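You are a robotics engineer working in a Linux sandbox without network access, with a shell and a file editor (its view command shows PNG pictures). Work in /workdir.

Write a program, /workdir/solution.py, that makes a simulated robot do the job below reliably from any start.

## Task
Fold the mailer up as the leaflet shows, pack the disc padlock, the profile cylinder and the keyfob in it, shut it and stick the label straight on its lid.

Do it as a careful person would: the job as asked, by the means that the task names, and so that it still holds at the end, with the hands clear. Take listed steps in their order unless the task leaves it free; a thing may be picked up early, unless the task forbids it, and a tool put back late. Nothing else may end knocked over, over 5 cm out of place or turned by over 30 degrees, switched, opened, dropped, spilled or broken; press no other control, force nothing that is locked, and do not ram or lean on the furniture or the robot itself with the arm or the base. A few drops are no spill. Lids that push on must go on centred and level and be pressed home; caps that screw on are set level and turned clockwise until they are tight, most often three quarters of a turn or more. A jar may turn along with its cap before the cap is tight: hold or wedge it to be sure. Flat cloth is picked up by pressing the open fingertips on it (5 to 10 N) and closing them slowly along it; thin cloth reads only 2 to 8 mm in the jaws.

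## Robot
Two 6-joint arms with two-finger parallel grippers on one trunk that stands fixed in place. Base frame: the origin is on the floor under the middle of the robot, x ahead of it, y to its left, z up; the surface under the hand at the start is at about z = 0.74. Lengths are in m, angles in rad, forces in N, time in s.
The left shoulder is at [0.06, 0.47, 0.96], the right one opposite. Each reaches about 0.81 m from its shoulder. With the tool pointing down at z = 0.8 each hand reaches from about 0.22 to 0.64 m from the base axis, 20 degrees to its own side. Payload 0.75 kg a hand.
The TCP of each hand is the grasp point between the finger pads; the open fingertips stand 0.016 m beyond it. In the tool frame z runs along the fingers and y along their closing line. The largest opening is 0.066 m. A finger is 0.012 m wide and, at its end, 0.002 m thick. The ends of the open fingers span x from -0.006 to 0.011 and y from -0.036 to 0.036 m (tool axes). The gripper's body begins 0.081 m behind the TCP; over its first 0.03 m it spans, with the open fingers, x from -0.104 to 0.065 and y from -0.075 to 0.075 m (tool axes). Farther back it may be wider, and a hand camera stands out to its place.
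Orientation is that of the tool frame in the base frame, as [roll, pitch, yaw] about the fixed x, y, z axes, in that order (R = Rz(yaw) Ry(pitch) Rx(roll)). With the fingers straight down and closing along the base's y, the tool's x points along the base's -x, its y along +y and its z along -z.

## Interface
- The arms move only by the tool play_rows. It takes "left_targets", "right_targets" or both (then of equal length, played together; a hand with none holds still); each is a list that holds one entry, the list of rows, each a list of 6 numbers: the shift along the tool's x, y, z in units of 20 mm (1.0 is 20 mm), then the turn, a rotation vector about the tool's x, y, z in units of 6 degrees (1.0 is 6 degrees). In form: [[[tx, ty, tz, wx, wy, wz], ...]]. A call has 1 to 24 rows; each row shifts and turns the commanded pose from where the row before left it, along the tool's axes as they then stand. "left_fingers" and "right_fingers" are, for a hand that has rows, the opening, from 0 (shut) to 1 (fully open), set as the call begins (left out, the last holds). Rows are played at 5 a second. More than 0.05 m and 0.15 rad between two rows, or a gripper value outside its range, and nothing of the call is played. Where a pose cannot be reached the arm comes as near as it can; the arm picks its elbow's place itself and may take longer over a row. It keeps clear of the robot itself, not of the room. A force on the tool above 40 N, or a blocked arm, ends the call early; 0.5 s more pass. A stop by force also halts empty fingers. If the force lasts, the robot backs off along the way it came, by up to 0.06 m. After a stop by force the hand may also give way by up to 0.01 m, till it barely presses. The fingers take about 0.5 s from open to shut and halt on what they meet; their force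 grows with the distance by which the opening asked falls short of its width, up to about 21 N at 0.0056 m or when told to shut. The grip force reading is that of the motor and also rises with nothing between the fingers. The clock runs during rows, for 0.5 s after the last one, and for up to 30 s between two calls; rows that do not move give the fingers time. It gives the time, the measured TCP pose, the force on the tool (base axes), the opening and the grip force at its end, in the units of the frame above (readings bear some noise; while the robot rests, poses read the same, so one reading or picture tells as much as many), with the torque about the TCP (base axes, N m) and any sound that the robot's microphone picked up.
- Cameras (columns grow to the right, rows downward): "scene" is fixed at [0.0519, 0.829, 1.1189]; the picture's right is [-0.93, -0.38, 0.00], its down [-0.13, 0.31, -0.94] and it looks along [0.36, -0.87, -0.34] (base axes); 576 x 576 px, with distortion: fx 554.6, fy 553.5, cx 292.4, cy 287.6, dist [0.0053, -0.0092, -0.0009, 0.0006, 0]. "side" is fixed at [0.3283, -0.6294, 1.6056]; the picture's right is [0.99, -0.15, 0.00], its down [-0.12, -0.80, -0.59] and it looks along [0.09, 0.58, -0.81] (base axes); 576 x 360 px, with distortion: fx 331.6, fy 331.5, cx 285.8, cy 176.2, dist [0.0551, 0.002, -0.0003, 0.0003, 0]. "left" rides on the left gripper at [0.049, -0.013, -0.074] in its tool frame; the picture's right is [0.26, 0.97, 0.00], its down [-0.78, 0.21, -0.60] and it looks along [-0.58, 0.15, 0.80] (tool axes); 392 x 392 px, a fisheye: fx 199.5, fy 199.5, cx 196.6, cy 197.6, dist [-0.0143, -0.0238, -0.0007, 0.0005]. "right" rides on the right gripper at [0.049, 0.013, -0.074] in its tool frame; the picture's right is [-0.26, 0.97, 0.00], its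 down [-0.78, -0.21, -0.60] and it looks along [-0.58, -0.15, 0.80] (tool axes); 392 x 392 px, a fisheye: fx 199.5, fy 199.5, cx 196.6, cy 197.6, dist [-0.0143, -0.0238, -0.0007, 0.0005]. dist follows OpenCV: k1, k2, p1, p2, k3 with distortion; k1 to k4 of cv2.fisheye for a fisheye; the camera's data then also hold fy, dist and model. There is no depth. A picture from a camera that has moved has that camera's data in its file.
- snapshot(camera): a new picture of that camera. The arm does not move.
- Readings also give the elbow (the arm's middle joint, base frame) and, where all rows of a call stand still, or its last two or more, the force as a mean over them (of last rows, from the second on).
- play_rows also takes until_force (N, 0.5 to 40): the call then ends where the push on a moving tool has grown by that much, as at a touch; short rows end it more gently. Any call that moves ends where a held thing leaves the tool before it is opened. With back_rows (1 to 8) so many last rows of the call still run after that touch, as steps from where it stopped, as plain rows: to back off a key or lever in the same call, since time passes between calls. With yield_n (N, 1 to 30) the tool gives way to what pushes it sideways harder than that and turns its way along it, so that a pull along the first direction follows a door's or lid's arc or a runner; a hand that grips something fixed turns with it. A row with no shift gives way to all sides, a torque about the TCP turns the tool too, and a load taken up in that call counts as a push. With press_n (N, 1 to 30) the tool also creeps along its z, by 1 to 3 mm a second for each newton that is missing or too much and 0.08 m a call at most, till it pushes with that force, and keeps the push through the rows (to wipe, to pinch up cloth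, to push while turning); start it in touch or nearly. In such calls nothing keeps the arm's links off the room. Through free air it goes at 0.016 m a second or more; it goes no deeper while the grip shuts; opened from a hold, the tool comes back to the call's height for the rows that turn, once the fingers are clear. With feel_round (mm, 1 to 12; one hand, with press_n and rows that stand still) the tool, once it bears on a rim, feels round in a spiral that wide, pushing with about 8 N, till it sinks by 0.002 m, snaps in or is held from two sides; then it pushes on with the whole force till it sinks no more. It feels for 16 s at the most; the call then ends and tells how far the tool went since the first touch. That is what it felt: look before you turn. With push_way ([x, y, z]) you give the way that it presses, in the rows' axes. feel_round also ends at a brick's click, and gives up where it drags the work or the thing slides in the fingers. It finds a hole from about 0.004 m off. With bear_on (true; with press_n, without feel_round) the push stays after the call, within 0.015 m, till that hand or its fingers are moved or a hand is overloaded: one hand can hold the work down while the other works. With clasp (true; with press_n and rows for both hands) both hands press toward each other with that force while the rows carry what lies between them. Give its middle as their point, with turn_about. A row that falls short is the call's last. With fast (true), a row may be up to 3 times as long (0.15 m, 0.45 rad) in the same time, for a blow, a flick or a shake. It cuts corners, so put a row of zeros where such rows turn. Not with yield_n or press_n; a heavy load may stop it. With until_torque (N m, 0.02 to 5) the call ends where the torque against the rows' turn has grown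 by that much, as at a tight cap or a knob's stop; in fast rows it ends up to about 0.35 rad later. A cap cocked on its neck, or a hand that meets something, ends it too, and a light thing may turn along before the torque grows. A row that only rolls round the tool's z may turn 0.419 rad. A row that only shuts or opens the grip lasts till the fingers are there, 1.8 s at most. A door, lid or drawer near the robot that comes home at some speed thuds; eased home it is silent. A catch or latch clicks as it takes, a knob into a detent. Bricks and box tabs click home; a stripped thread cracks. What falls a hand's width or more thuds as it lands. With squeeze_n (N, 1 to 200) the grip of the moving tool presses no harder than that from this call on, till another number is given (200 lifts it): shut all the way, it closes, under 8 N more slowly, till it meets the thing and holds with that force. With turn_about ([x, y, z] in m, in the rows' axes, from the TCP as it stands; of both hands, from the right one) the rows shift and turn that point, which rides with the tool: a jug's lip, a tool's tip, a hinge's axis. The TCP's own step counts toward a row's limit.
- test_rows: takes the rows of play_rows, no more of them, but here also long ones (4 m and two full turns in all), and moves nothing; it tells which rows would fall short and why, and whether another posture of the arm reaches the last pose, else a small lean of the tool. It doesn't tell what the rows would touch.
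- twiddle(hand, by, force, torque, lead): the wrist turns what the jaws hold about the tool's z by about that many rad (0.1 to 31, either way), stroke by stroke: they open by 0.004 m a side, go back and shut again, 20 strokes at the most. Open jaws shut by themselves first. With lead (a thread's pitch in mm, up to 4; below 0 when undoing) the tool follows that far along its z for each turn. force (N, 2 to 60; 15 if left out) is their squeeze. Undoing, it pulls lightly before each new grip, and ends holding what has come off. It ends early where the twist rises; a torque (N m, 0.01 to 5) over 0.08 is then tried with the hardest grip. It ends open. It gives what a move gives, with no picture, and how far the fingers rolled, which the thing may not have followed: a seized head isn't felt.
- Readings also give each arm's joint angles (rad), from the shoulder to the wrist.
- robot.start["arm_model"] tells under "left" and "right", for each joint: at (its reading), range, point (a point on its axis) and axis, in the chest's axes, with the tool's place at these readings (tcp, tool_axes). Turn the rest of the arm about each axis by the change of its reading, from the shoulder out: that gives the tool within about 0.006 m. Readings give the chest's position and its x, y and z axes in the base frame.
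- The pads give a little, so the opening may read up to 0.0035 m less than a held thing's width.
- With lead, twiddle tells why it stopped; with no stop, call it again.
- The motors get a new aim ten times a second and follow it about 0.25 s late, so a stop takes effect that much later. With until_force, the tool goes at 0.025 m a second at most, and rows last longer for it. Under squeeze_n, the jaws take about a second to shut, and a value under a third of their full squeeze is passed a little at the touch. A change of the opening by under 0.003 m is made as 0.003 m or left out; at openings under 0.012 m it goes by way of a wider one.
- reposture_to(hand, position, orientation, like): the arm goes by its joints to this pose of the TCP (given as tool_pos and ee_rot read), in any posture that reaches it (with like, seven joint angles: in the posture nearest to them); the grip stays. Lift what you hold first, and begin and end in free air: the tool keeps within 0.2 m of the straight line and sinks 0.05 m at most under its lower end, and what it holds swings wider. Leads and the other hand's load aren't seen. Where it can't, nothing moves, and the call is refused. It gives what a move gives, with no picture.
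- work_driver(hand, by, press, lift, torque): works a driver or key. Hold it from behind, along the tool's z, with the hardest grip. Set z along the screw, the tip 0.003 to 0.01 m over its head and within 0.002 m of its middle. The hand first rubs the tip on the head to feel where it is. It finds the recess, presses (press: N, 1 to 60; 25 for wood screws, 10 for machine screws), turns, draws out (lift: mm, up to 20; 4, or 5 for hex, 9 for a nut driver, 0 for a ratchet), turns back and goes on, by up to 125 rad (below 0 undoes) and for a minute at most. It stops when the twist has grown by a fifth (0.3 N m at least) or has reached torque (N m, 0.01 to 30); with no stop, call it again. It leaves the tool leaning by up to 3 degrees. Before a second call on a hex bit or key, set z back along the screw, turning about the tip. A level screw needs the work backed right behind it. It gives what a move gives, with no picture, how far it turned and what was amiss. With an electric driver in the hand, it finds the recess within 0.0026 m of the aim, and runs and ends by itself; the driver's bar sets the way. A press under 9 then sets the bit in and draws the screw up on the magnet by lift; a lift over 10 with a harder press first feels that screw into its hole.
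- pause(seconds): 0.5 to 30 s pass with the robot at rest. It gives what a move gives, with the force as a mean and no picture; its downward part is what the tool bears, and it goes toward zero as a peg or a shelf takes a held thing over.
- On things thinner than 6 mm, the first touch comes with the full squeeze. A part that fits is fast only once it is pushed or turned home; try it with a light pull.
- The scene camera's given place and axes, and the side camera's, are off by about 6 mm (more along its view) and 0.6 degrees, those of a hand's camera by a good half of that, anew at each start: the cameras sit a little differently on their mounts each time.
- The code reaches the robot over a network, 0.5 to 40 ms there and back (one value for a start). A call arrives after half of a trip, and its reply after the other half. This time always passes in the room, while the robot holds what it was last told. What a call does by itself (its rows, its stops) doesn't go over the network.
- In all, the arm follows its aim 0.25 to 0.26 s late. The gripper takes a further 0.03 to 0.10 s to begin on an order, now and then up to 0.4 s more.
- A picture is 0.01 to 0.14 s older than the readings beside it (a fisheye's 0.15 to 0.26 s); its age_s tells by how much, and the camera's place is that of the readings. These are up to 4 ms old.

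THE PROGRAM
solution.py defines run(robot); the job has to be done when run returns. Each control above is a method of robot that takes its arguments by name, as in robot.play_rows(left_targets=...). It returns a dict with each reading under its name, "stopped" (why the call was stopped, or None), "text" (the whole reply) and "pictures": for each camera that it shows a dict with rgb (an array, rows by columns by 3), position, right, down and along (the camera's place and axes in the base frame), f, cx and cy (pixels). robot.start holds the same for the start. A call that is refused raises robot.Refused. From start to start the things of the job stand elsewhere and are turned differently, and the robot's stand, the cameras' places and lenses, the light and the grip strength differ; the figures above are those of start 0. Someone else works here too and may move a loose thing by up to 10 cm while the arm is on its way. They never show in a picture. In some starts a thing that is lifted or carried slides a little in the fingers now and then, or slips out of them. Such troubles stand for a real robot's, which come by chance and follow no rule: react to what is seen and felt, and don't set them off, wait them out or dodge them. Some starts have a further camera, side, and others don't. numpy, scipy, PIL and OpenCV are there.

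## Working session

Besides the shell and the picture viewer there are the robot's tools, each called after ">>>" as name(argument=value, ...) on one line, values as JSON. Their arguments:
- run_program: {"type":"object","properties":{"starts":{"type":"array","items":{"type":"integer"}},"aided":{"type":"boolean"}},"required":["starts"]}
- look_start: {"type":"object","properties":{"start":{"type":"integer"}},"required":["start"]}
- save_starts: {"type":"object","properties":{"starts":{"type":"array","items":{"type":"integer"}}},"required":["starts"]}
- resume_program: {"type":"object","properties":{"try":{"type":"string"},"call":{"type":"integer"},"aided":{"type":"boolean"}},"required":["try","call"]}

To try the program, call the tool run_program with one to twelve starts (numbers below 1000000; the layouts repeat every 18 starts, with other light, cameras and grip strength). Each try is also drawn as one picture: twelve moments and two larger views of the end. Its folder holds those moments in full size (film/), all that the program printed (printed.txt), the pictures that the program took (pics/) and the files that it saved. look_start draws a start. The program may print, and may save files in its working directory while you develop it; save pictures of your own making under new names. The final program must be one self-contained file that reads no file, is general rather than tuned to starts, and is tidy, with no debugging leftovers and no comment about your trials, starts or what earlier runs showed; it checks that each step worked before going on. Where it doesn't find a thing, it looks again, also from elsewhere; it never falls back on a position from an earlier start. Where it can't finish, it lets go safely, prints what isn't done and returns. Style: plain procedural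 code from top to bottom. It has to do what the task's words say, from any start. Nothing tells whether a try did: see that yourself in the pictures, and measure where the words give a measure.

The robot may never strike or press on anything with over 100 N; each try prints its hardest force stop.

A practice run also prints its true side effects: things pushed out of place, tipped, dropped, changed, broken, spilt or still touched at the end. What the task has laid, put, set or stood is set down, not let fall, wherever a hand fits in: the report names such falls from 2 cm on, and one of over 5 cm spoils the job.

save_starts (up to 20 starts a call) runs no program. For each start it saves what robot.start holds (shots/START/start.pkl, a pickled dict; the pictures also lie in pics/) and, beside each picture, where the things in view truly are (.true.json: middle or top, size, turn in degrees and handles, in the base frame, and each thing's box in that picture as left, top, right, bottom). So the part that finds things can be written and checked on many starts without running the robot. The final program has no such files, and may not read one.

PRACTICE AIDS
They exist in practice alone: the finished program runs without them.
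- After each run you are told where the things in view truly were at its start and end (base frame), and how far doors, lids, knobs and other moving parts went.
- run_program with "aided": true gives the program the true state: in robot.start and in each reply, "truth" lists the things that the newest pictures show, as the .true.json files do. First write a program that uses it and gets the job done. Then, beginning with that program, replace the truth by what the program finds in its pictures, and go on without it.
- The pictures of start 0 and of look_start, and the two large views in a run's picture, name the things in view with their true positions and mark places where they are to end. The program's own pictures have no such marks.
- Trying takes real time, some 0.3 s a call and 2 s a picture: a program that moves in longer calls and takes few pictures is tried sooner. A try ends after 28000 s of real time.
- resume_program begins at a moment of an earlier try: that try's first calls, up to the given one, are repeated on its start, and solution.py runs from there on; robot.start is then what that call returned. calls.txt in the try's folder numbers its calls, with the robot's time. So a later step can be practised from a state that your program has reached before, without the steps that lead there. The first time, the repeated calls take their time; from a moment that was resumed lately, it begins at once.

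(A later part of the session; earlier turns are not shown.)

View /workdir/v/all_side0.png

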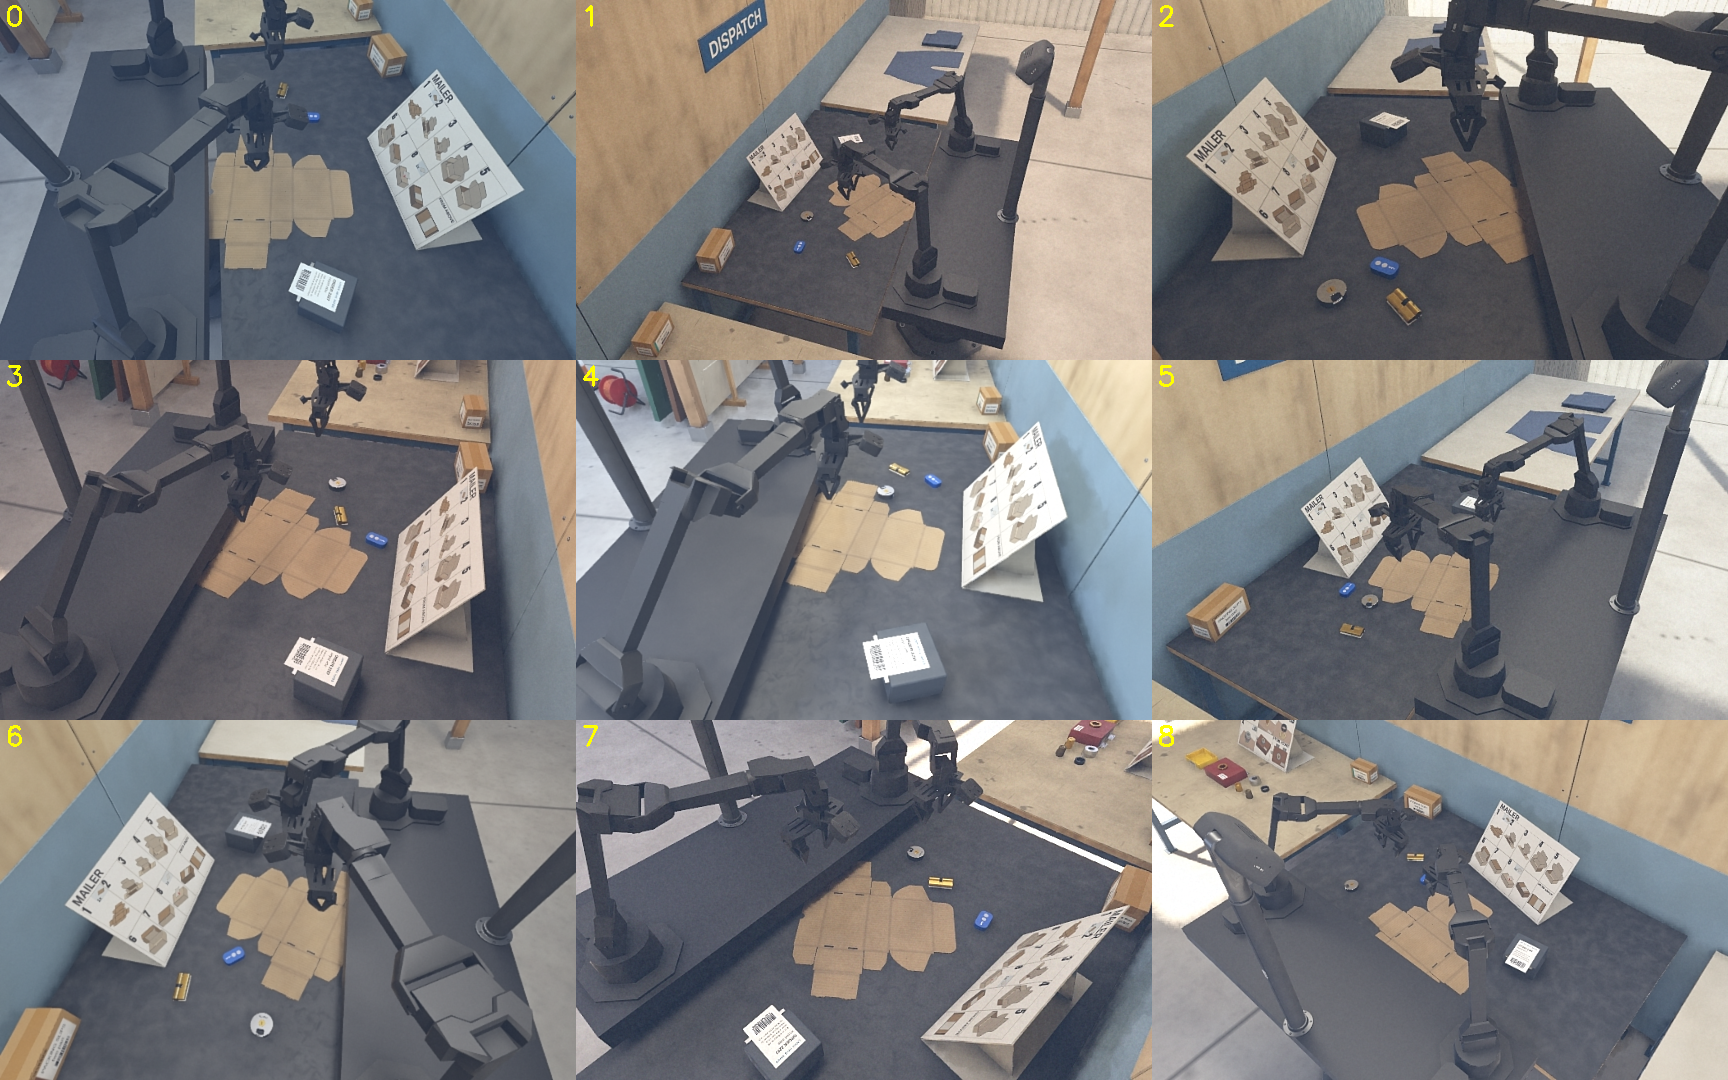

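View /workdir/v/all_side1.png

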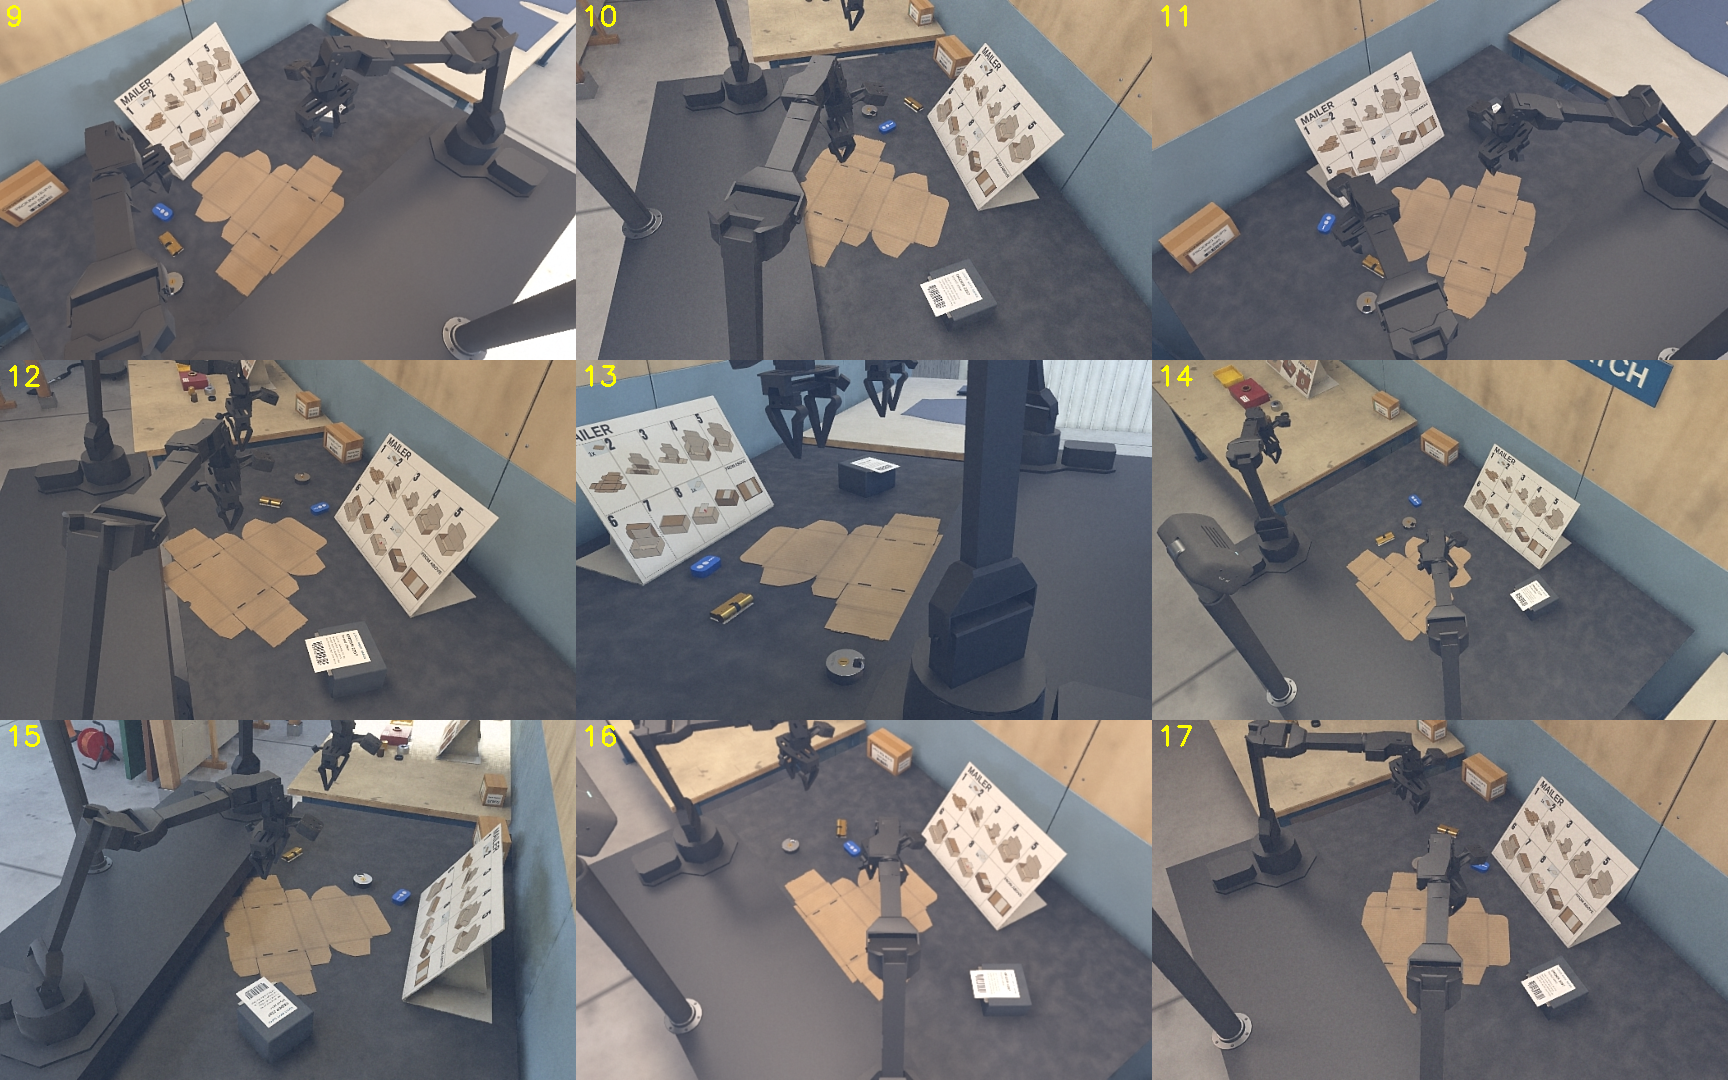

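```bash
cd /workdir; cat > solution.py <<'E'
import numpy as np, cv2
from scipy.spatial.transform import Rotation as Rot

def Rm(rpy): return Rot.from_euler('xyz', rpy).as_matrix()
DOWN = np.diag([-1., 1., -1.])
def rows_to(p0, R0, p1, R1, step=0.04, astep=0.13):
    rv = Rot.from_matrix(R0.T @ R1).as_rotvec()
    n = int(max(1, np.ceil(np.linalg.norm(p1 - p0) / step), np.ceil(np.linalg.norm(rv) / astep)))
    rows = []; R = R0
    for i in range(n):
        rows.append(list(R.T @ (p1 - p0) / n / 0.02) + list(rv / n / np.radians(6)))
        R = R @ Rot.from_rotvec(rv / n).as_matrix()
    return rows
def run(robot):
    s = robot.start
    print([a for a in dir(robot) if not a.startswith('__')])
    print(s.keys())
    print(s.get('truth'))
    p = np.array(s['right_tool_pos']); R = Rm(s['right_ee_rot'])
    for p1, pitch in [([0.50, -0.04, 0.93], -25), ([0.60, -0.08, 0.92], -30), ([0.60, 0.02, 0.92], -30), ([0.61, -0.08, 0.86], -30), ([0.61, 0.02, 0.86], -30)]:
        p1 = np.array(p1); R1 = Rot.from_euler('y', pitch, degrees=True).as_matrix() @ DOWN
        r = robot.play_rows(right_targets=[rows_to(p, R, p1, R1)])
        p, R = p1, R1
        print(r['text']); print(r.keys(), r['pictures'].keys())
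        r = robot.snapshot(camera='right')
        print(r['text']); print(r.keys(), r['pictures'].keys())
    print(r.get('truth'))
    t = robot.test_rows(right_targets=[[[0,0,-20,0,0,0]]])
    print(t)
E
```

```text
(no output)
```

>>> run_program(starts=[0], aided=true)

```text
start 0: the program ran to its end; ended at 6 s after 11 calls; force stops 0; side effects: none; picture: runs/002_start0/film.png
truly, at the start (base frame, m): mailer middle [0.303, -0.057, 0.741], turned -99.0 degrees; disc padlock middle [0.339, 0.295, 0.749], turned 136.0 degrees; mailer inside top [0.307, -0.058, 0.743], turned -99.0 degrees; profile cylinder middle [0.463, 0.396, 0.748], turned 71.0 degrees; keyfob middle [0.546, 0.231, 0.748], turned -11.0 degrees; label middle [0.437, -0.392, 0.815], turned -122.0 degrees; mailer right outer wall middle [0.282, -0.193, 0.741], turned to 0.0 degrees (shut 90.0, open 0.0); mailer right back ear middle [0.376, -0.197, 0.741], turned to 0.0 degrees (shut 90.0, open 0.0); mailer back wall middle [0.397, -0.072, 0.741], turned to -0.0 degrees (shut 90.0, open 0.0); mailer right wall top middle [0.277, -0.229, 0.741], turned to 0.0 degrees (shut 90.0, open 0.0); mailer left inner wall middle [0.335, 0.151, 0.741], turned to 0.0 degrees (shut 90.0, open 0.0); mailer right front ear middle [0.191, -0.169, 0.741], turned to -0.0 degrees (shut 90.0, open 0.0); mailer front wall middle [0.209, -0.043, 0.741], turned to 0.0 degrees (shut 90.0, open 0.0); mailer right inner wall middle [0.271, -0.265, 0.741], turned to 0.0 degrees (shut 90.0, open 0.0); mailer left wall top middle [0.33, 0.115, 0.741], turned to 0.0 degrees (shut 90.0, open 0.0); mailer right lid wing middle [0.472, -0.201, 0.741], turned to 0.0 degrees (shut 90.0, open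 0.0)
truly, at the end (base frame, m): mailer middle [0.303, -0.057, 0.741], turned -99.0 degrees; disc padlock middle [0.339, 0.295, 0.749], turned 136.0 degrees; mailer inside top [0.307, -0.058, 0.743], turned -99.0 degrees; profile cylinder middle [0.463, 0.396, 0.748], turned 71.0 degrees; keyfob middle [0.546, 0.231, 0.748], turned -11.0 degrees; label middle [0.437, -0.392, 0.815], turned -122.0 degrees; mailer tuck flap middle [0.578, -0.099, 0.741], turned to -0.0 degrees (shut 90.0, open 0.0); mailer lid middle [0.489, -0.086, 0.741], turned to -0.0 degrees (shut 90.0, open 0.0); mailer left lid wing middle [0.508, 0.03, 0.741], turned to 0.0 degrees (shut 90.0, open 0.0); leaflet middle [0.825, -0.099, 0.873], turned -88.0 degrees; mailer right lid wing middle [0.472, -0.201, 0.741], turned to 0.0 degrees (shut 90.0, open 0.0); mailer back wall middle [0.397, -0.072, 0.741], turned to -0.0 degrees (shut 90.0, open 0.0); mailer left back ear middle [0.415, 0.055, 0.741], turned to 0.0 degrees (shut 90.0, open 0.0); mailer right back ear middle [0.376, -0.197, 0.741], turned to 0.0 degrees (shut 90.0, open 0.0); mailer left inner wall middle [0.335, 0.151, 0.741], turned to 0.0 degrees (shut 90.0, open 0.0); mailer left wall top middle [0.33, 0.115, 0.741], turned to 0.0 degrees (shut 90.0, open 0.0)
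truly, parts that move: mailer right outer wall turns from 90 (shut) to 0 (open) degrees: 0 at the start, 0 to 0 on the way, 0 at the end; mailer right back ear turns from 90 (shut) to 0 (open) degrees: 0 at the start, 0 to 0 on the way, 0 at the end; mailer back wall turns from 90 (shut) to 0 (open) degrees: -0 at the start, -0 to -0 on the way, -0 at the end; mailer right wall top turns from 90 (shut) to 0 (open) degrees: 0 at the start, 0 to 0 on the way, 0 at the end; mailer left inner wall turns from 90 (shut) to 0 (open) degrees: 0 at the start, 0 to 0 on the way, 0 at the end; mailer right front ear turns from 90 (shut) to 0 (open) degrees: -0 at the start, -0 to -0 on the way, -0 at the end; mailer front wall turns from 90 (shut) to 0 (open) degrees: 0 at the start, 0 to 0 on the way, 0 at the end; mailer right inner wall turns from 90 (shut) to 0 (open) degrees: 0 at the start, 0 to 0 on the way, 0 at the end
0.307, -0.058, 0.743], 'size': [0.162, 0.096], 'yaw': -99.0}, {'name': 'profile cylinder', 'centre': [0.463, 0.396, 0.748], 'size': [0.07, 0.033, 0.017], 'yaw': 71.0, 'tilt': 0, 'foot_top_z': [0.74, 0.757]}, {'name': 'keyfob', 'centre': [0.546, 0.231, 0.748], 'size': [0.06, 0.036, 0.016], 'yaw': -11.0, 'tilt': 0, 'foot_top_z': [0.74, 0.756]}, {'name': 'label', 'centre': [0.437, -0.392, 0.815], 'size': [0.076, 0.114, 0.0], 'yaw': -122.0, 'tilt': 0, 'foot_top_z': [0.814, 0.816]}, {'name': 'mailer tuck flap', 'centre': [0.578, -0.099, 0.741], 'handles': [[0.6, -0.103, 0.741]], 'moves': 'turns', 'axis': [-0.15, -0.99, 0.0], 'pivot': [0.548, -0.095, 0.741], 'now': -0.0, 'shut_open': [90.0, 0.0]}, {'name': 'mailer lid', 'centre': [0.489, -0.086, 0.741], 'moves': 'turns', 'axis': [-0.15, -0.99, 0.0], 'pivot': [0.43, -0.077, 0.741], 'now': -0.0, 'shut_open': [90.0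, 0.0]}, {'name': 'mailer left lid wing', 'centre': [0.508, 0.03, 0.741], 'handles': [[0.524, 0.053, 0.741]], 'moves': 'turns', 'axis': [0.99, -0.15, 0.0], 'pivot': [0.502, 0.005, 0.741], 'now': 0.0, 'shut_open': [90.0, 0.0]}, {'name': 'leaflet', 'centre': [0.825, -0.099, 0.873], 'size': [0.42, 0.193, 0.265], 'yaw': -88.0, 'tilt': 0, 'foot_top_z': [0.74, 1.005]}, {'name': 'mailer right lid wing', 'centre': [0.472, -0.201, 0.741], 'handles': [[0.481, -0.228, 0.741]], 'moves': 'turns', 'axis': [-0.99, 0.15, 0.0], 'pivot': [0.474, -0.176, 0.741], 'now': 0.0, 'shut_open': [90.0, 0.0]}, {'name': 'mailer back wall', 'centre': [0.397, -0.072, 0.741], 'moves': 'turns', 'axis': [-0.15, -0.99, 0.0], 'pivot': [0.364, -0.066, 0.741], 'now': -0.0, 'shut_open': [90.0, 0.0]}, {'name': 'mailer left back ear', 'centre': [0.415, 0.055, 0.741], 'handles': [[0.415, 0.077, 0.741]], 'moves': 'turns', 'axis': [0.99, -0.15, 0.0], 'pivot': [0.413, 0.027, 0.741], 'now': 0.0, 'shut_open': [90.0, 0.0]}, {'name': 'mailer right back ear', 'centre': [0.376, -0.197, 0.741], 'handles': [[0.369, -0.218, 0.741]], 'moves': 'turns', 'axis': [-0.99, 0.15, 0.0], 'pivot': [0.383, -0.17, 0.741], 'now': 0.0, 'shut_open': [90.0, 0.0]}, {'name': 'mailer left inner wall', 'centre': [0.335, 0.151, 0.741], 'handles': [[0.339, 0.176, 0.741]], 'moves': 'turns', 'axis': [0.99, -0.15, 0.0], 'pivot': [0.33, 0.118, 0.741], 'now': 0.0, 'shut_open': [90.0, 0.0]}, {'name': 'mailer left wall top', 'centre': [0.33, 0.115, 0.741], 'moves': 'turns', 'axis': [0.99, -0.15, 0.0], 'pivot': [0.329, 0.111, 0.741], 'now': 0.0, 'shut_open': [90.0, 0.0]}], 'pictures': {}}
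```

```bash
cd /workdir; ls -R runs/002_start0 | head -50; cat runs/002_start0/calls.txt; cut -c1-400 runs/002_start0/printed.txt | head -80
```

```text
runs/002_start0:
calls.txt
film
film.png
pics
printed.txt
solution.py

runs/002_start0/film:
00_0s.png
01_0s.png
02_0s.png
03_6s.png
04_6s.png
05_6s.png
06_6s.png
07_6s.png
08_6s.png
09_6s.png
10_6s.png
11_6s.png

runs/002_start0/pics:
000_left.json
000_left.png
000_right.json
000_right.png
000_scene.json
000_scene.png
000_side.json
000_side.png
002_right.json
002_right.png
004_right.json
004_right.png
006_right.json
006_right.png
008_right.json
008_right.png
011_right.json
011_right.png
1 1.7 s play_rows
2 1.8 s snapshot
3 2.9 s play_rows
4 2.9 s snapshot
5 3.6 s play_rows
6 3.7 s snapshot
7 5.0 s play_rows
8 5.0 s snapshot
9 6.1 s play_rows
10 6.1 s snapshot
11 6.1 s test_rows
['Refused', '_answer', '_n', 'start']
dict_keys(['stopped', 'text', 'clock', 'left_tool_pos', 'left_ee_rot', 'left_ft_force', 'left_moment', 'left_gripper_width', 'left_finger_force', 'left_joint angles', 'left_elbow', 'right_tool_pos', 'right_ee_rot', 'right_ft_force', 'right_moment', 'right_gripper_width', 'right_finger_force', 'right_joint angles', 'right_elbow', 'chest position', 'chest axes', 'truth', 'pictures', 'arm_model'])
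[{'name': 'mailer', 'centre': [0.303, -0.057, 0.741], 'size': [0.206, 0.123, 0.003], 'yaw': -99.0, 'tilt': 0, 'foot_top_z': [0.74, 0.743]}, {'name': 'disc padlock', 'centre': [0.339, 0.295, 0.749], 'size': [0.056, 0.058, 0.018], 'yaw': 136.0, 'tilt': 0, 'foot_top_z': [0.74, 0.758]}, {'name': 'mailer inside', 'top': [0.307, -0.058, 0.743], 'size': [0.162, 0.096], 'yaw': -99.0}, {'name': 'profile cy
clock: 1.7
left_tool_pos: [0.4098, 0.236, 1.005]
left_ee_rot: [3.135, -0.012, 3.138]
left_ft_force: [0.1, 0.6, 0.2]
left_moment: [0.14, -0.02, -0.02]
left_gripper_width: 0.0659
left_finger_force: 0.1
left_joint angles: [0.588, 0.229, 0.0, 1.456, 0.002, 1.473, 0.585]
left_elbow: [0.1651, 0.4, 1.239]
right_tool_pos: [0.4956, -0.0406, 0.9307]
right_ee_rot: [-3.142, 0.424, -3.141]
right_ft_force: [-9.1, -11.1, -1.7]
right_moment: [-0.05, 0.18, -0.08]
right_gripper_width: 0.0659
right_finger_force: 0.1
right_joint angles: [0.881, 0.799, 0.0, 0.819, -0.339, 1.264, 0.941]
right_elbow: [0.2232, -0.272, 1.127]
right joints allow a turn about the tool's z of: [2.094, -4.014]
chest position: [0.0002, 0.0001, 0.96]
chest axes: [[1.0, 0.0, 0.0], [0.0, 1.0, 0.0], [0.0, 0.0, 1.0]]
dict_keys(['stopped', 'text', 'clock', 'left_tool_pos', 'left_ee_rot', 'left_ft_force', 'left_moment', 'left_gripper_width', 'left_finger_force', 'left_joint angles', 'left_elbow', 'right_tool_pos', 'right_ee_rot', 'right_ft_force', 'right_moment', 'right_gripper_width', 'right_finger_force', 'right_joint angles', 'right_elbow', "right joints allow a turn about the tool's z of", 'chest position', 
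taken
dict_keys(['stopped', 'text', 'taken', 'truth', 'pictures']) dict_keys(['right'])
clock: 2.9
left_tool_pos: [0.4099, 0.236, 1.005]
left_ee_rot: [3.135, -0.012, 3.138]
left_ft_force: [-0.3, 0.6, 0.5]
left_moment: [0.14, 0.0, 0.01]
left_gripper_width: 0.0659
left_finger_force: 0.1
left_joint angles: [0.588, 0.229, 0.0, 1.456, 0.002, 1.473, 0.585]
left_elbow: [0.1651, 0.4, 1.239]
right_tool_pos: [0.6011, -0.0816, 0.918]
right_ee_rot: [-3.138, 0.515, 3.14]
right_ft_force: [-8.7, -9.2, -1.9]
right_moment: [0.0, -0.18, 0.03]
right_gripper_width: 0.0659
right_finger_force: 0.0
right_joint angles: [0.721, 1.082, 0.0, 0.342, -0.344, 1.333, 0.738]
right_elbow: [0.2797, -0.277, 1.048]
right joints allow a turn about the tool's z of: [2.269, -3.665]
chest position: [0.0002, 0.0001, 0.96]
chest axes: [[1.0, 0.0, 0.0], [0.0, 1.0, 0.0], [0.0, 0.0, 1.0]]
dict_keys(['stopped', 'text', 'clock', 'left_tool_pos', 'left_ee_rot', 'left_ft_force', 'left_moment', 'left_gripper_width', 'left_finger_force', 'left_joint angles', 'left_elbow', 'right_tool_pos', 'right_ee_rot', 'right_ft_force', 'right_moment', 'right_gripper_width', 'right_finger_force', 'right_joint angles', 'right_elbow', "right joints allow a turn about the tool's z of", 'chest position', 
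taken
dict_keys(['stopped', 'text', 'taken', 'truth', 'pictures']) dict_keys(['right'])
clock: 3.6
left_tool_pos: [0.4099, 0.236, 1.005]
left_ee_rot: [3.135, -0.012, 3.138]
left_ft_force: [0.3, 1.0, 0.0]
left_moment: [0.07, -0.02, 0.03]
left_gripper_width: 0.0659
left_finger_force: 0.1
left_joint angles: [0.588, 0.229, 0.0, 1.456, 0.002, 1.473, 0.585]
left_elbow: [0.1651, 0.4, 1.239]
right_tool_pos: [0.6016, -0.0788, 0.9204]
right_ee_rot: [3.138, 0.52, 3.136]
right_ft_force: [-6.4, -6.8, 1.1]
right_moment: [0.11, -0.22, 0.06]
right_gripper_width: 0.0659
right_finger_force: 0.1
right_joint angles: [0.724, 1.11, 0.0, 0.281, -0.342, 1.358, 0.733]
right_elbow: [0.2812, -0.2751, 1.0399]
right hand out of reach, approached as far as the arm can: row 1 (row 1: the arm is stretched; short by 0.031 m and 0.0 rad)
right joints allow a turn about the tool's z of: [2.269, -3.665]
chest position: [0.0002, 0.0001, 0.96]
chest axes: [[1.0, 0.0, 0.0], [0.0, 1.0, 0.0], [0.0, 0.0, 1.0]]
dict_keys(['stopped', 'text', 'clock', 'left_tool_pos', 'left_ee_rot', 'left_ft_force', 'left_moment', 'left_gripper_width', 'left_finger_force', 'left_joint angles', 'left_elbow', 'right_tool_pos', 'right_ee_rot', 'right_ft_force', 'right_moment', 'right_gripper_width', 'right_finger_force', 'right_joint angles', 'right_elbow', 'right hand out of reach, approached as far as the arm can', "right j
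taken
dict_keys(['stopped', 'text', 'taken', 'truth', 'pictures']) dict_keys(['right'])
clock: 5.0
left_tool_pos: [0.4099, 0.236, 1.005]
left_ee_rot: [3.135, -0.012, 3.138]
left_ft_force: [-1.2, -0.3, 0.5]
left_moment: [0.08, 0.0, -0.01]
left_gripper_width: 0.0659
left_finger_force: 0.1
```

```bash
cd /workdir; python3 -c "
import cv2, numpy as np
ims=[cv2.rotate(cv2.imread(f'runs/002_start0/pics/{n:03d}_right.png'),cv2.ROTATE_180) for n in (4,8)]
cv2.imwrite('v/a.png',cv2.resize(np.hstack(ims),None,fx=2.5,fy=2.5,interpolation=cv2.INTER_CUBIC))
"
```

```text
(no output)
```

View /workdir/v/a.png

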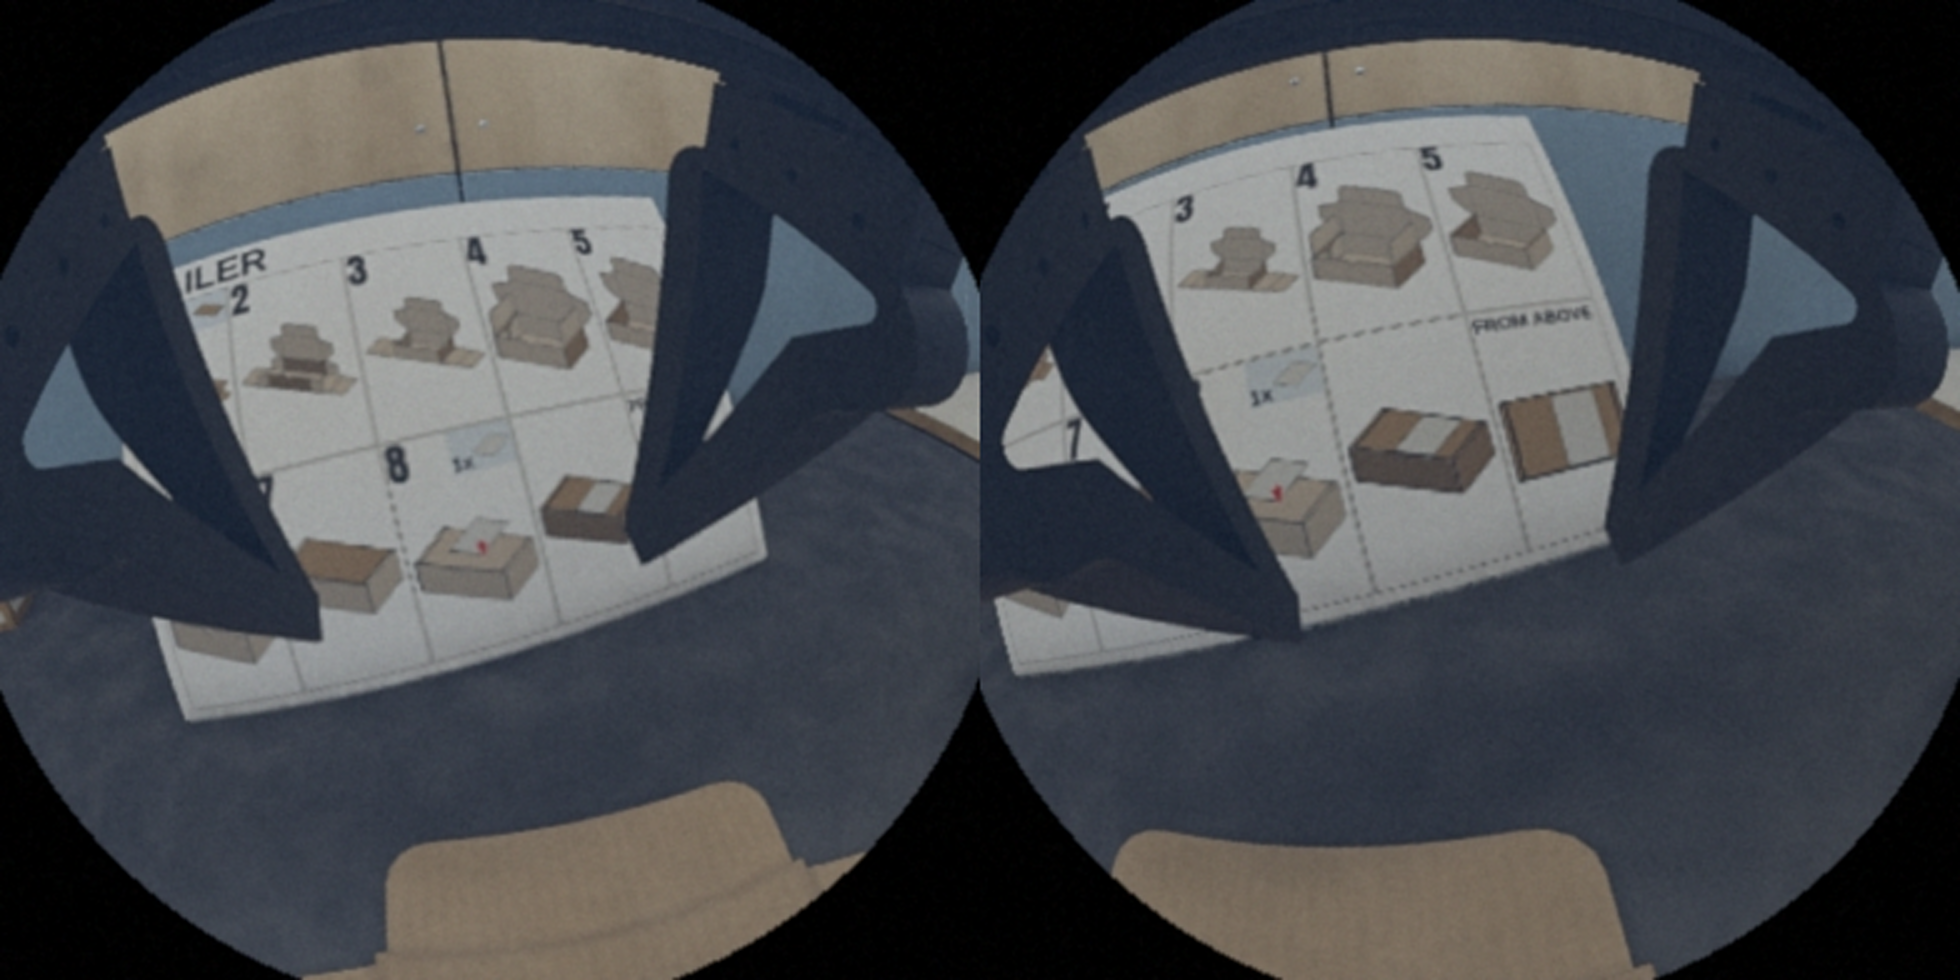

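```bash
cd /workdir; pip list 2>/dev/null | head -40; which gcc g++ cc; python3 - <<'E'
import json, numpy as np, collections
acc=collections.defaultdict(lambda: collections.defaultdict(list))
for i in range(18):
    th={}
    for c in ['scene','side','left','right']:
        for t in json.load(open(f'/workdir/shots/{i}/pics/000_{c}.true.json'))['things']: th[t['name']]=t
    m=th['mailer']; c=np.array(m['centre']); a=np.radians(m['yaw']+90)
    # refine angle through side pivots
    angs=[]
    for n,t in th.items():
        if 'moves' in t and ('wall top' in n or 'inner' in n or 'outer' in n):
            d=np.array(t['centre'])-c; s=1 if 'left' in n else -1
            angs.append(np.arctan2(s*d[1],s*d[0])-np.pi/2)
    a2=np.mean(angs)
    R=np.array([[np.cos(a2),-np.sin(a2),0],[np.sin(a2),np.cos(a2),0],[0,0,1]])
    for n,t in th.items():
        if 'moves' in t:
            for k in('centre','pivot'): acc[n][k].append(R.T@(np.array(t[k])-c))
            if 'handles' in t: acc[n]['h'].append(R.T@(np.array(t['handles'][0])-c))
    acc['inside']['c'].append(R.T@(np.array(th['mailer inside']['top'])-c))
    print(i, round(np.degrees(a),1), round(np.degrees(a2),1), [ (n,t['centre'],t['yaw']) for n,t in th.items() if n not in('mailer','mailer inside','keyfob','label','disc padlock','profile cylinder') and 'moves' not in t])
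for n in sorted(acc):
    print(n,{k:(np.round(np.mean(v,0)[:2]*1000,1).tolist(),len(v)) for k,v in acc[n].items()})
E
```

```text
0 -9.0 -8.8 []
1 -29.0 -28.5 []
2 27.0 27.3 []
3 -15.0 -14.6 []
4 -10.0 -10.2 []
5 12.0 12.2 []
6 -16.0 -16.4 []
7 36.0 36.2 []
8 -4.0 -3.7 []
9 11.0 10.9 []
10 -34.0 -34.0 []
11 28.0 27.8 []
12 26.0 26.0 []
13 3.0 3.4 []
14 7.0 7.2 []
15 32.0 31.6 []
16 1.0 1.3 []
17 -33.0 -32.6 []
inside {'c': ([4.1, -0.2], 18)}
mailer back wall {'centre': ([95.3, -0.2], 15), 'pivot': ([61.6, -0.0], 15)}
mailer front wall {'centre': ([-94.7, -0.1], 13), 'pivot': ([-61.5, -0.1], 13)}
mailer left back ear {'centre': ([93.8, 127.5], 11), 'pivot': ([95.9, 99.9], 11), 'h': ([89.6, 149.2], 11)}
mailer left inner wall {'centre': ([0.1, 210.1], 11), 'pivot': ([0.1, 177.0], 11), 'h': ([0.1, 235.5], 11)}
mailer left lid wing {'centre': ([189.0, 116.9], 8), 'pivot': ([186.6, 92.0], 8), 'h': ([201.4, 141.8], 8)}
mailer left outer wall {'centre': ([-0.0, 136.8], 8), 'pivot': ([0.0, 103.1], 8)}
mailer left wall top {'centre': ([0.0, 173.7], 9), 'pivot': ([0.1, 170.2], 9)}
mailer lid {'centre': ([188.7, -0.2], 9), 'pivot': ([128.6, -0.2], 9)}
mailer right back ear {'centre': ([93.6, -127.6], 16), 'pivot': ([95.9, -99.9], 16), 'h': ([89.7, -149.4], 16)}
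mailer right front ear {'centre': ([-93.8, -127.5], 15), 'pivot': ([-95.6, -99.8], 15), 'h': ([-89.7, -149.5], 15)}
mailer right inner wall {'centre': ([-0.0, -210.2], 15), 'pivot': ([-0.1, -177.1], 15), 'h': ([-0.1, -235.5], 15)}
mailer right lid wing {'centre': ([189.0, -117.3], 12), 'pivot': ([186.8, -92.1], 12), 'h': ([201.5, -142.2], 12)}
mailer right outer wall {'centre': ([0.0, -137.2], 18), 'pivot': ([-0.1, -103.4], 18)}
mailer right wall top {'centre': ([0.0, -174.0], 18), 'pivot': ([-0.0, -170.3], 18)}
mailer tuck flap {'centre': ([278.2, -0.3], 2), 'pivot': ([248.3, -0.5], 2), 'h': ([300.5, -0.3], 2)}which: no gcc in (/usr/local/sbin:/usr/local/bin:/usr/sbin:/usr/bin:/sbin:/bin)
which: no g++ in (/usr/local/sbin:/usr/local/bin:/usr/sbin:/usr/bin:/sbin:/bin)
which: no cc in (/usr/local/sbin:/usr/local/bin:/usr/sbin:/usr/bin:/sbin:/bin)
```

```bash
mkdir -p /workdir/dev; cd /workdir/dev; cat > util.py <<'E'
import numpy as np, cv2, json, pickle
from scipy.spatial.transform import Rotation as Rot
def load(path):
    c=json.load(open(path+'.json'))
    for k in ('position','right','down','along','dist'): c[k]=np.array(c[k],float)
    c['rgb']=cv2.imread(path+'.png')[:,:,::-1].copy()
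    return c
def camR(c):
    R=np.stack([c['right'],c['down'],c['along']],1)
    u,_,v=np.linalg.svd(R); return u@v
def proj_cam(c,Q):
    x,y,z=Q[...,0],Q[...,1],Q[...,2]; d=c['dist']
    if c['model']=='fisheye':
        r=np.hypot(x,y)+1e-12; t=np.arctan2(r,z); t=np.minimum(t,1.5); t2=t*t
        td=t*(1+t2*(d[0]+t2*(d[1]+t2*(d[2]+t2*d[3]))))
        a,b=td*x/r,td*y/r
    else:
        z=np.maximum(z,1e-3); x=x/z; y=y/z; r2=np.minimum(x*x+y*y,3); k=1+r2*(d[0]+r2*(d[1]+r2*d[4]))
        a=x*k+2*d[2]*x*y+d[3]*(r2+2*x*x); b=y*k+d[2]*(r2+2*y*y)+2*d[3]*x*y
    return np.stack([c['f']*a+c['cx'],c['fy']*b+c['cy']],-1)
def proj(c,P,R=None,p=None):
    R=camR(c) if R is None else R; p=c['position'] if p is None else p
    return proj_cam(c,(np.asarray(P)-p)@R)
def truth(i):
    th={}
    for c in ['scene','side','left','right']:
        for t in json.load(open(f'/workdir/shots/{i}/pics/000_{c}.true.json'))['things']: th[t['name']]=t
    return th
def Rz(a): return Rot.from_euler('z',a).as_matrix()
def true_box(th):
    m=th['mailer']; c=np.array(m['centre']); angs=[]
    for n,t in th.items():
        if 'moves' in t and ('wall top' in n or 'inner' in n or 'outer' in n):
            d=np.array(t['centre'])-c; s=1 if 'left' in n else -1
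            angs.append(np.arctan2(s*d[1],s*d[0])-np.pi/2)
    return np.array([c[0],c[1],0.7415]),np.mean(angs)
E
cat > rect.py <<'E'
from util import *
import sys
out=[]
for i,cam in [(0,'right'),(7,'side')]:
    c=load(f'/workdir/shots/{i}/pics/000_{cam}'); p,a=true_box(truth(i))
    X,Y=np.meshgrid(np.arange(340,-160,-0.6),np.arange(280,-280,-0.6),indexing='ij')
    P=np.stack([X/1000,Y/1000,0*X+0.0015],-1)@Rz(a).T+p
    uv=proj(c,P).astype(np.float32)
    out.append(cv2.remap(c['rgb'],uv[...,0],uv[...,1],cv2.INTER_CUBIC))
cv2.imwrite('/workdir/v/a.png',np.hstack(out)[:,:,::-1])
E
python3 rect.py
```

```text
(no output)
```

View /workdir/v/a.png

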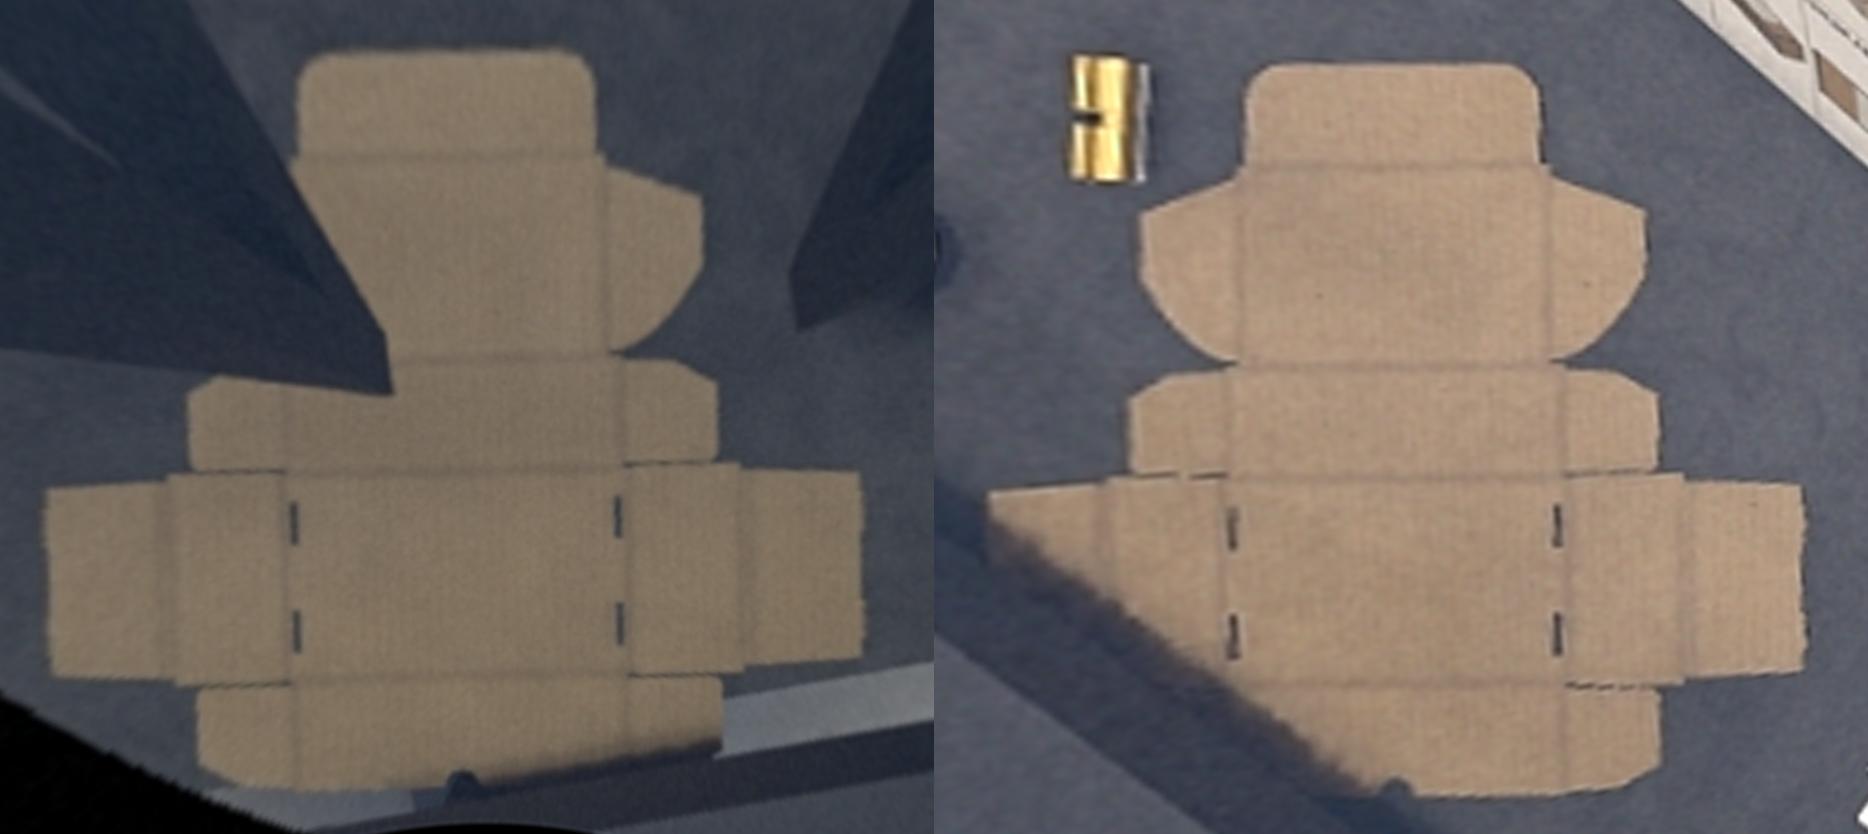

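```bash
cd /workdir; python3 -c "
import cv2, numpy as np, json
ims=[cv2.resize(cv2.imread(f'shots/{i}/pics/000_scene.png'),(320,320),interpolation=cv2.INTER_AREA) for i in range(18)]
for i,im in enumerate(ims): cv2.putText(im,str(i),(5,25),0,0.9,(0,255,255),2)
cv2.imwrite('v/a.png',np.vstack([np.hstack(ims[r*6:r*6+6]) for r in range(3)]))
import pickle
for i in range(18):
    d=pickle.load(open(f'shots/{i}/start.pkl','rb')); p=d['pictures']
    print(i,p['scene']['position'],p['scene']['f'],p['side']['position'],p['left']['f'],p['left']['rgb'].shape[:2],d['left_tool_pos'],d['right_tool_pos'],d['chest position'][2])
"
```

```text
0 [0.0519 0.829  1.1189] 554.6 [ 0.3283 -0.6294  1.6056] 199.5 (392, 392) [0.4099, 0.2359, 1.0051] [0.3295, -0.1256, 1.0017] 0.96
1 [0.1161 0.7808 1.2688] 623.9 [-0.0806  1.6412  2.233 ] 199.5 (392, 392) [0.3991, 0.2694, 1.0402] [0.3314, -0.1199, 1.0275] 0.96
2 [ 0.1945 -0.8538  1.1904] 738.7 [0.3603 0.8079 1.3578] 199.5 (392, 392) [0.3386, 0.2445, 1.0636] [0.3433, -0.0781, 0.9846] 0.9602
3 [ 0.2967 -0.8013  1.1189] 560.1 [ 0.6322 -0.8639  1.6919] 199.5 (392, 392) [0.393, 0.362, 0.9987] [0.2876, 0.0063, 0.9476] 0.9599
4 [0.0474 0.9098 1.2114] 646.1 [ 0.4466 -0.6521  1.4643] 199.5 (392, 392) [0.3181, 0.3658, 1.0056] [0.2859, 0.0328, 0.9708] 0.96
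5 [ 0.2044 -0.8208  1.1878] 560.6 [-0.2553  1.2372  1.8787] 199.5 (392, 392) [0.3986, 0.2873, 1.0069] [0.2824, -0.0558, 0.9486] 0.96
6 [ 0.6693 -0.8206  1.1265] 663.9 [0.2717 0.5381 1.6097] 199.5 (392, 392) [0.2607, 0.1245, 1.0769] [0.344, -0.0763, 1.0198] 0.9599
7 [0.1555 0.8506 1.2602] 548.8 [ 0.7835 -0.4942  1.6283] 199.5 (392, 392) [0.3596, 0.2699, 0.9863] [0.2786, -0.074, 1.0347] 0.9599
8 [0.4555 0.9704 1.0549] 632.5 [-0.4674 -0.7826  2.1804] 199.5 (392, 392) [0.42, 0.2145, 0.9843] [0.3326, -0.1171, 1.0359] 0.9599
9 [ 0.4076 -0.7937  1.2737] 547.4 [-0.0292  0.3524  1.6492] 199.5 (392, 392) [0.4393, 0.3191, 1.0141] [0.2829, -0.0558, 1.065] 0.96
10 [0.0164 1.2419 1.348 ] 742.9 [ 0.2006 -0.6241  1.6262] 199.5 (392, 392) [0.4074, 0.4288, 1.0759] [0.2824, -0.0546, 1.0421] 0.9601
11 [ 0.2351 -0.8379  1.1371] 576.7 [-0.0889  0.6079  1.9379] 199.5 (392, 392) [0.4175, 0.3345, 0.998] [0.3511, -0.0309, 1.0319] 0.9598
12 [0.0853 0.9279 1.1572] 579.7 [ 0.2645 -0.7393  1.5075] 199.5 (392, 392) [0.4526, 0.2909, 0.9874] [0.3486, -0.0458, 0.9819] 0.9601
13 [0.7469 0.8333 1.1109] 464.1 [0.0379 0.8461 1.2218] 199.5 (392, 392) [0.3501, 0.2278, 1.0374] [0.34, -0.0923, 1.0277] 0.96
14 [ 0.2946 -0.7042  1.2852] 628.9 [-0.2022 -0.7033  2.2838] 199.5 (392, 392) [0.2354, 0.7852, 0.974] [0.346, -0.0637, 0.9874] 0.96
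15 [0.1196 0.8273 1.14  ] 534.3 [ 0.6862 -0.9146  1.6168] 199.5 (392, 392) [0.3923, 0.2957, 1.055] [0.3479, -0.0584, 0.9961] 0.9598
16 [0.1668 0.9045 1.1764] 598.9 [-0.124  -0.617   1.9779] 199.5 (392, 392) [0.3509, 0.318, 1.0745] [0.3503, -0.0358, 0.9869] 0.9601
17 [0.2196 0.9573 1.2139] 518.8 [-0.0218 -0.6458  1.9326] 199.5 (392, 392) [0.4326, 0.3111, 1.0251] [0.3517, -0.0204, 0.9894] 0.96
```

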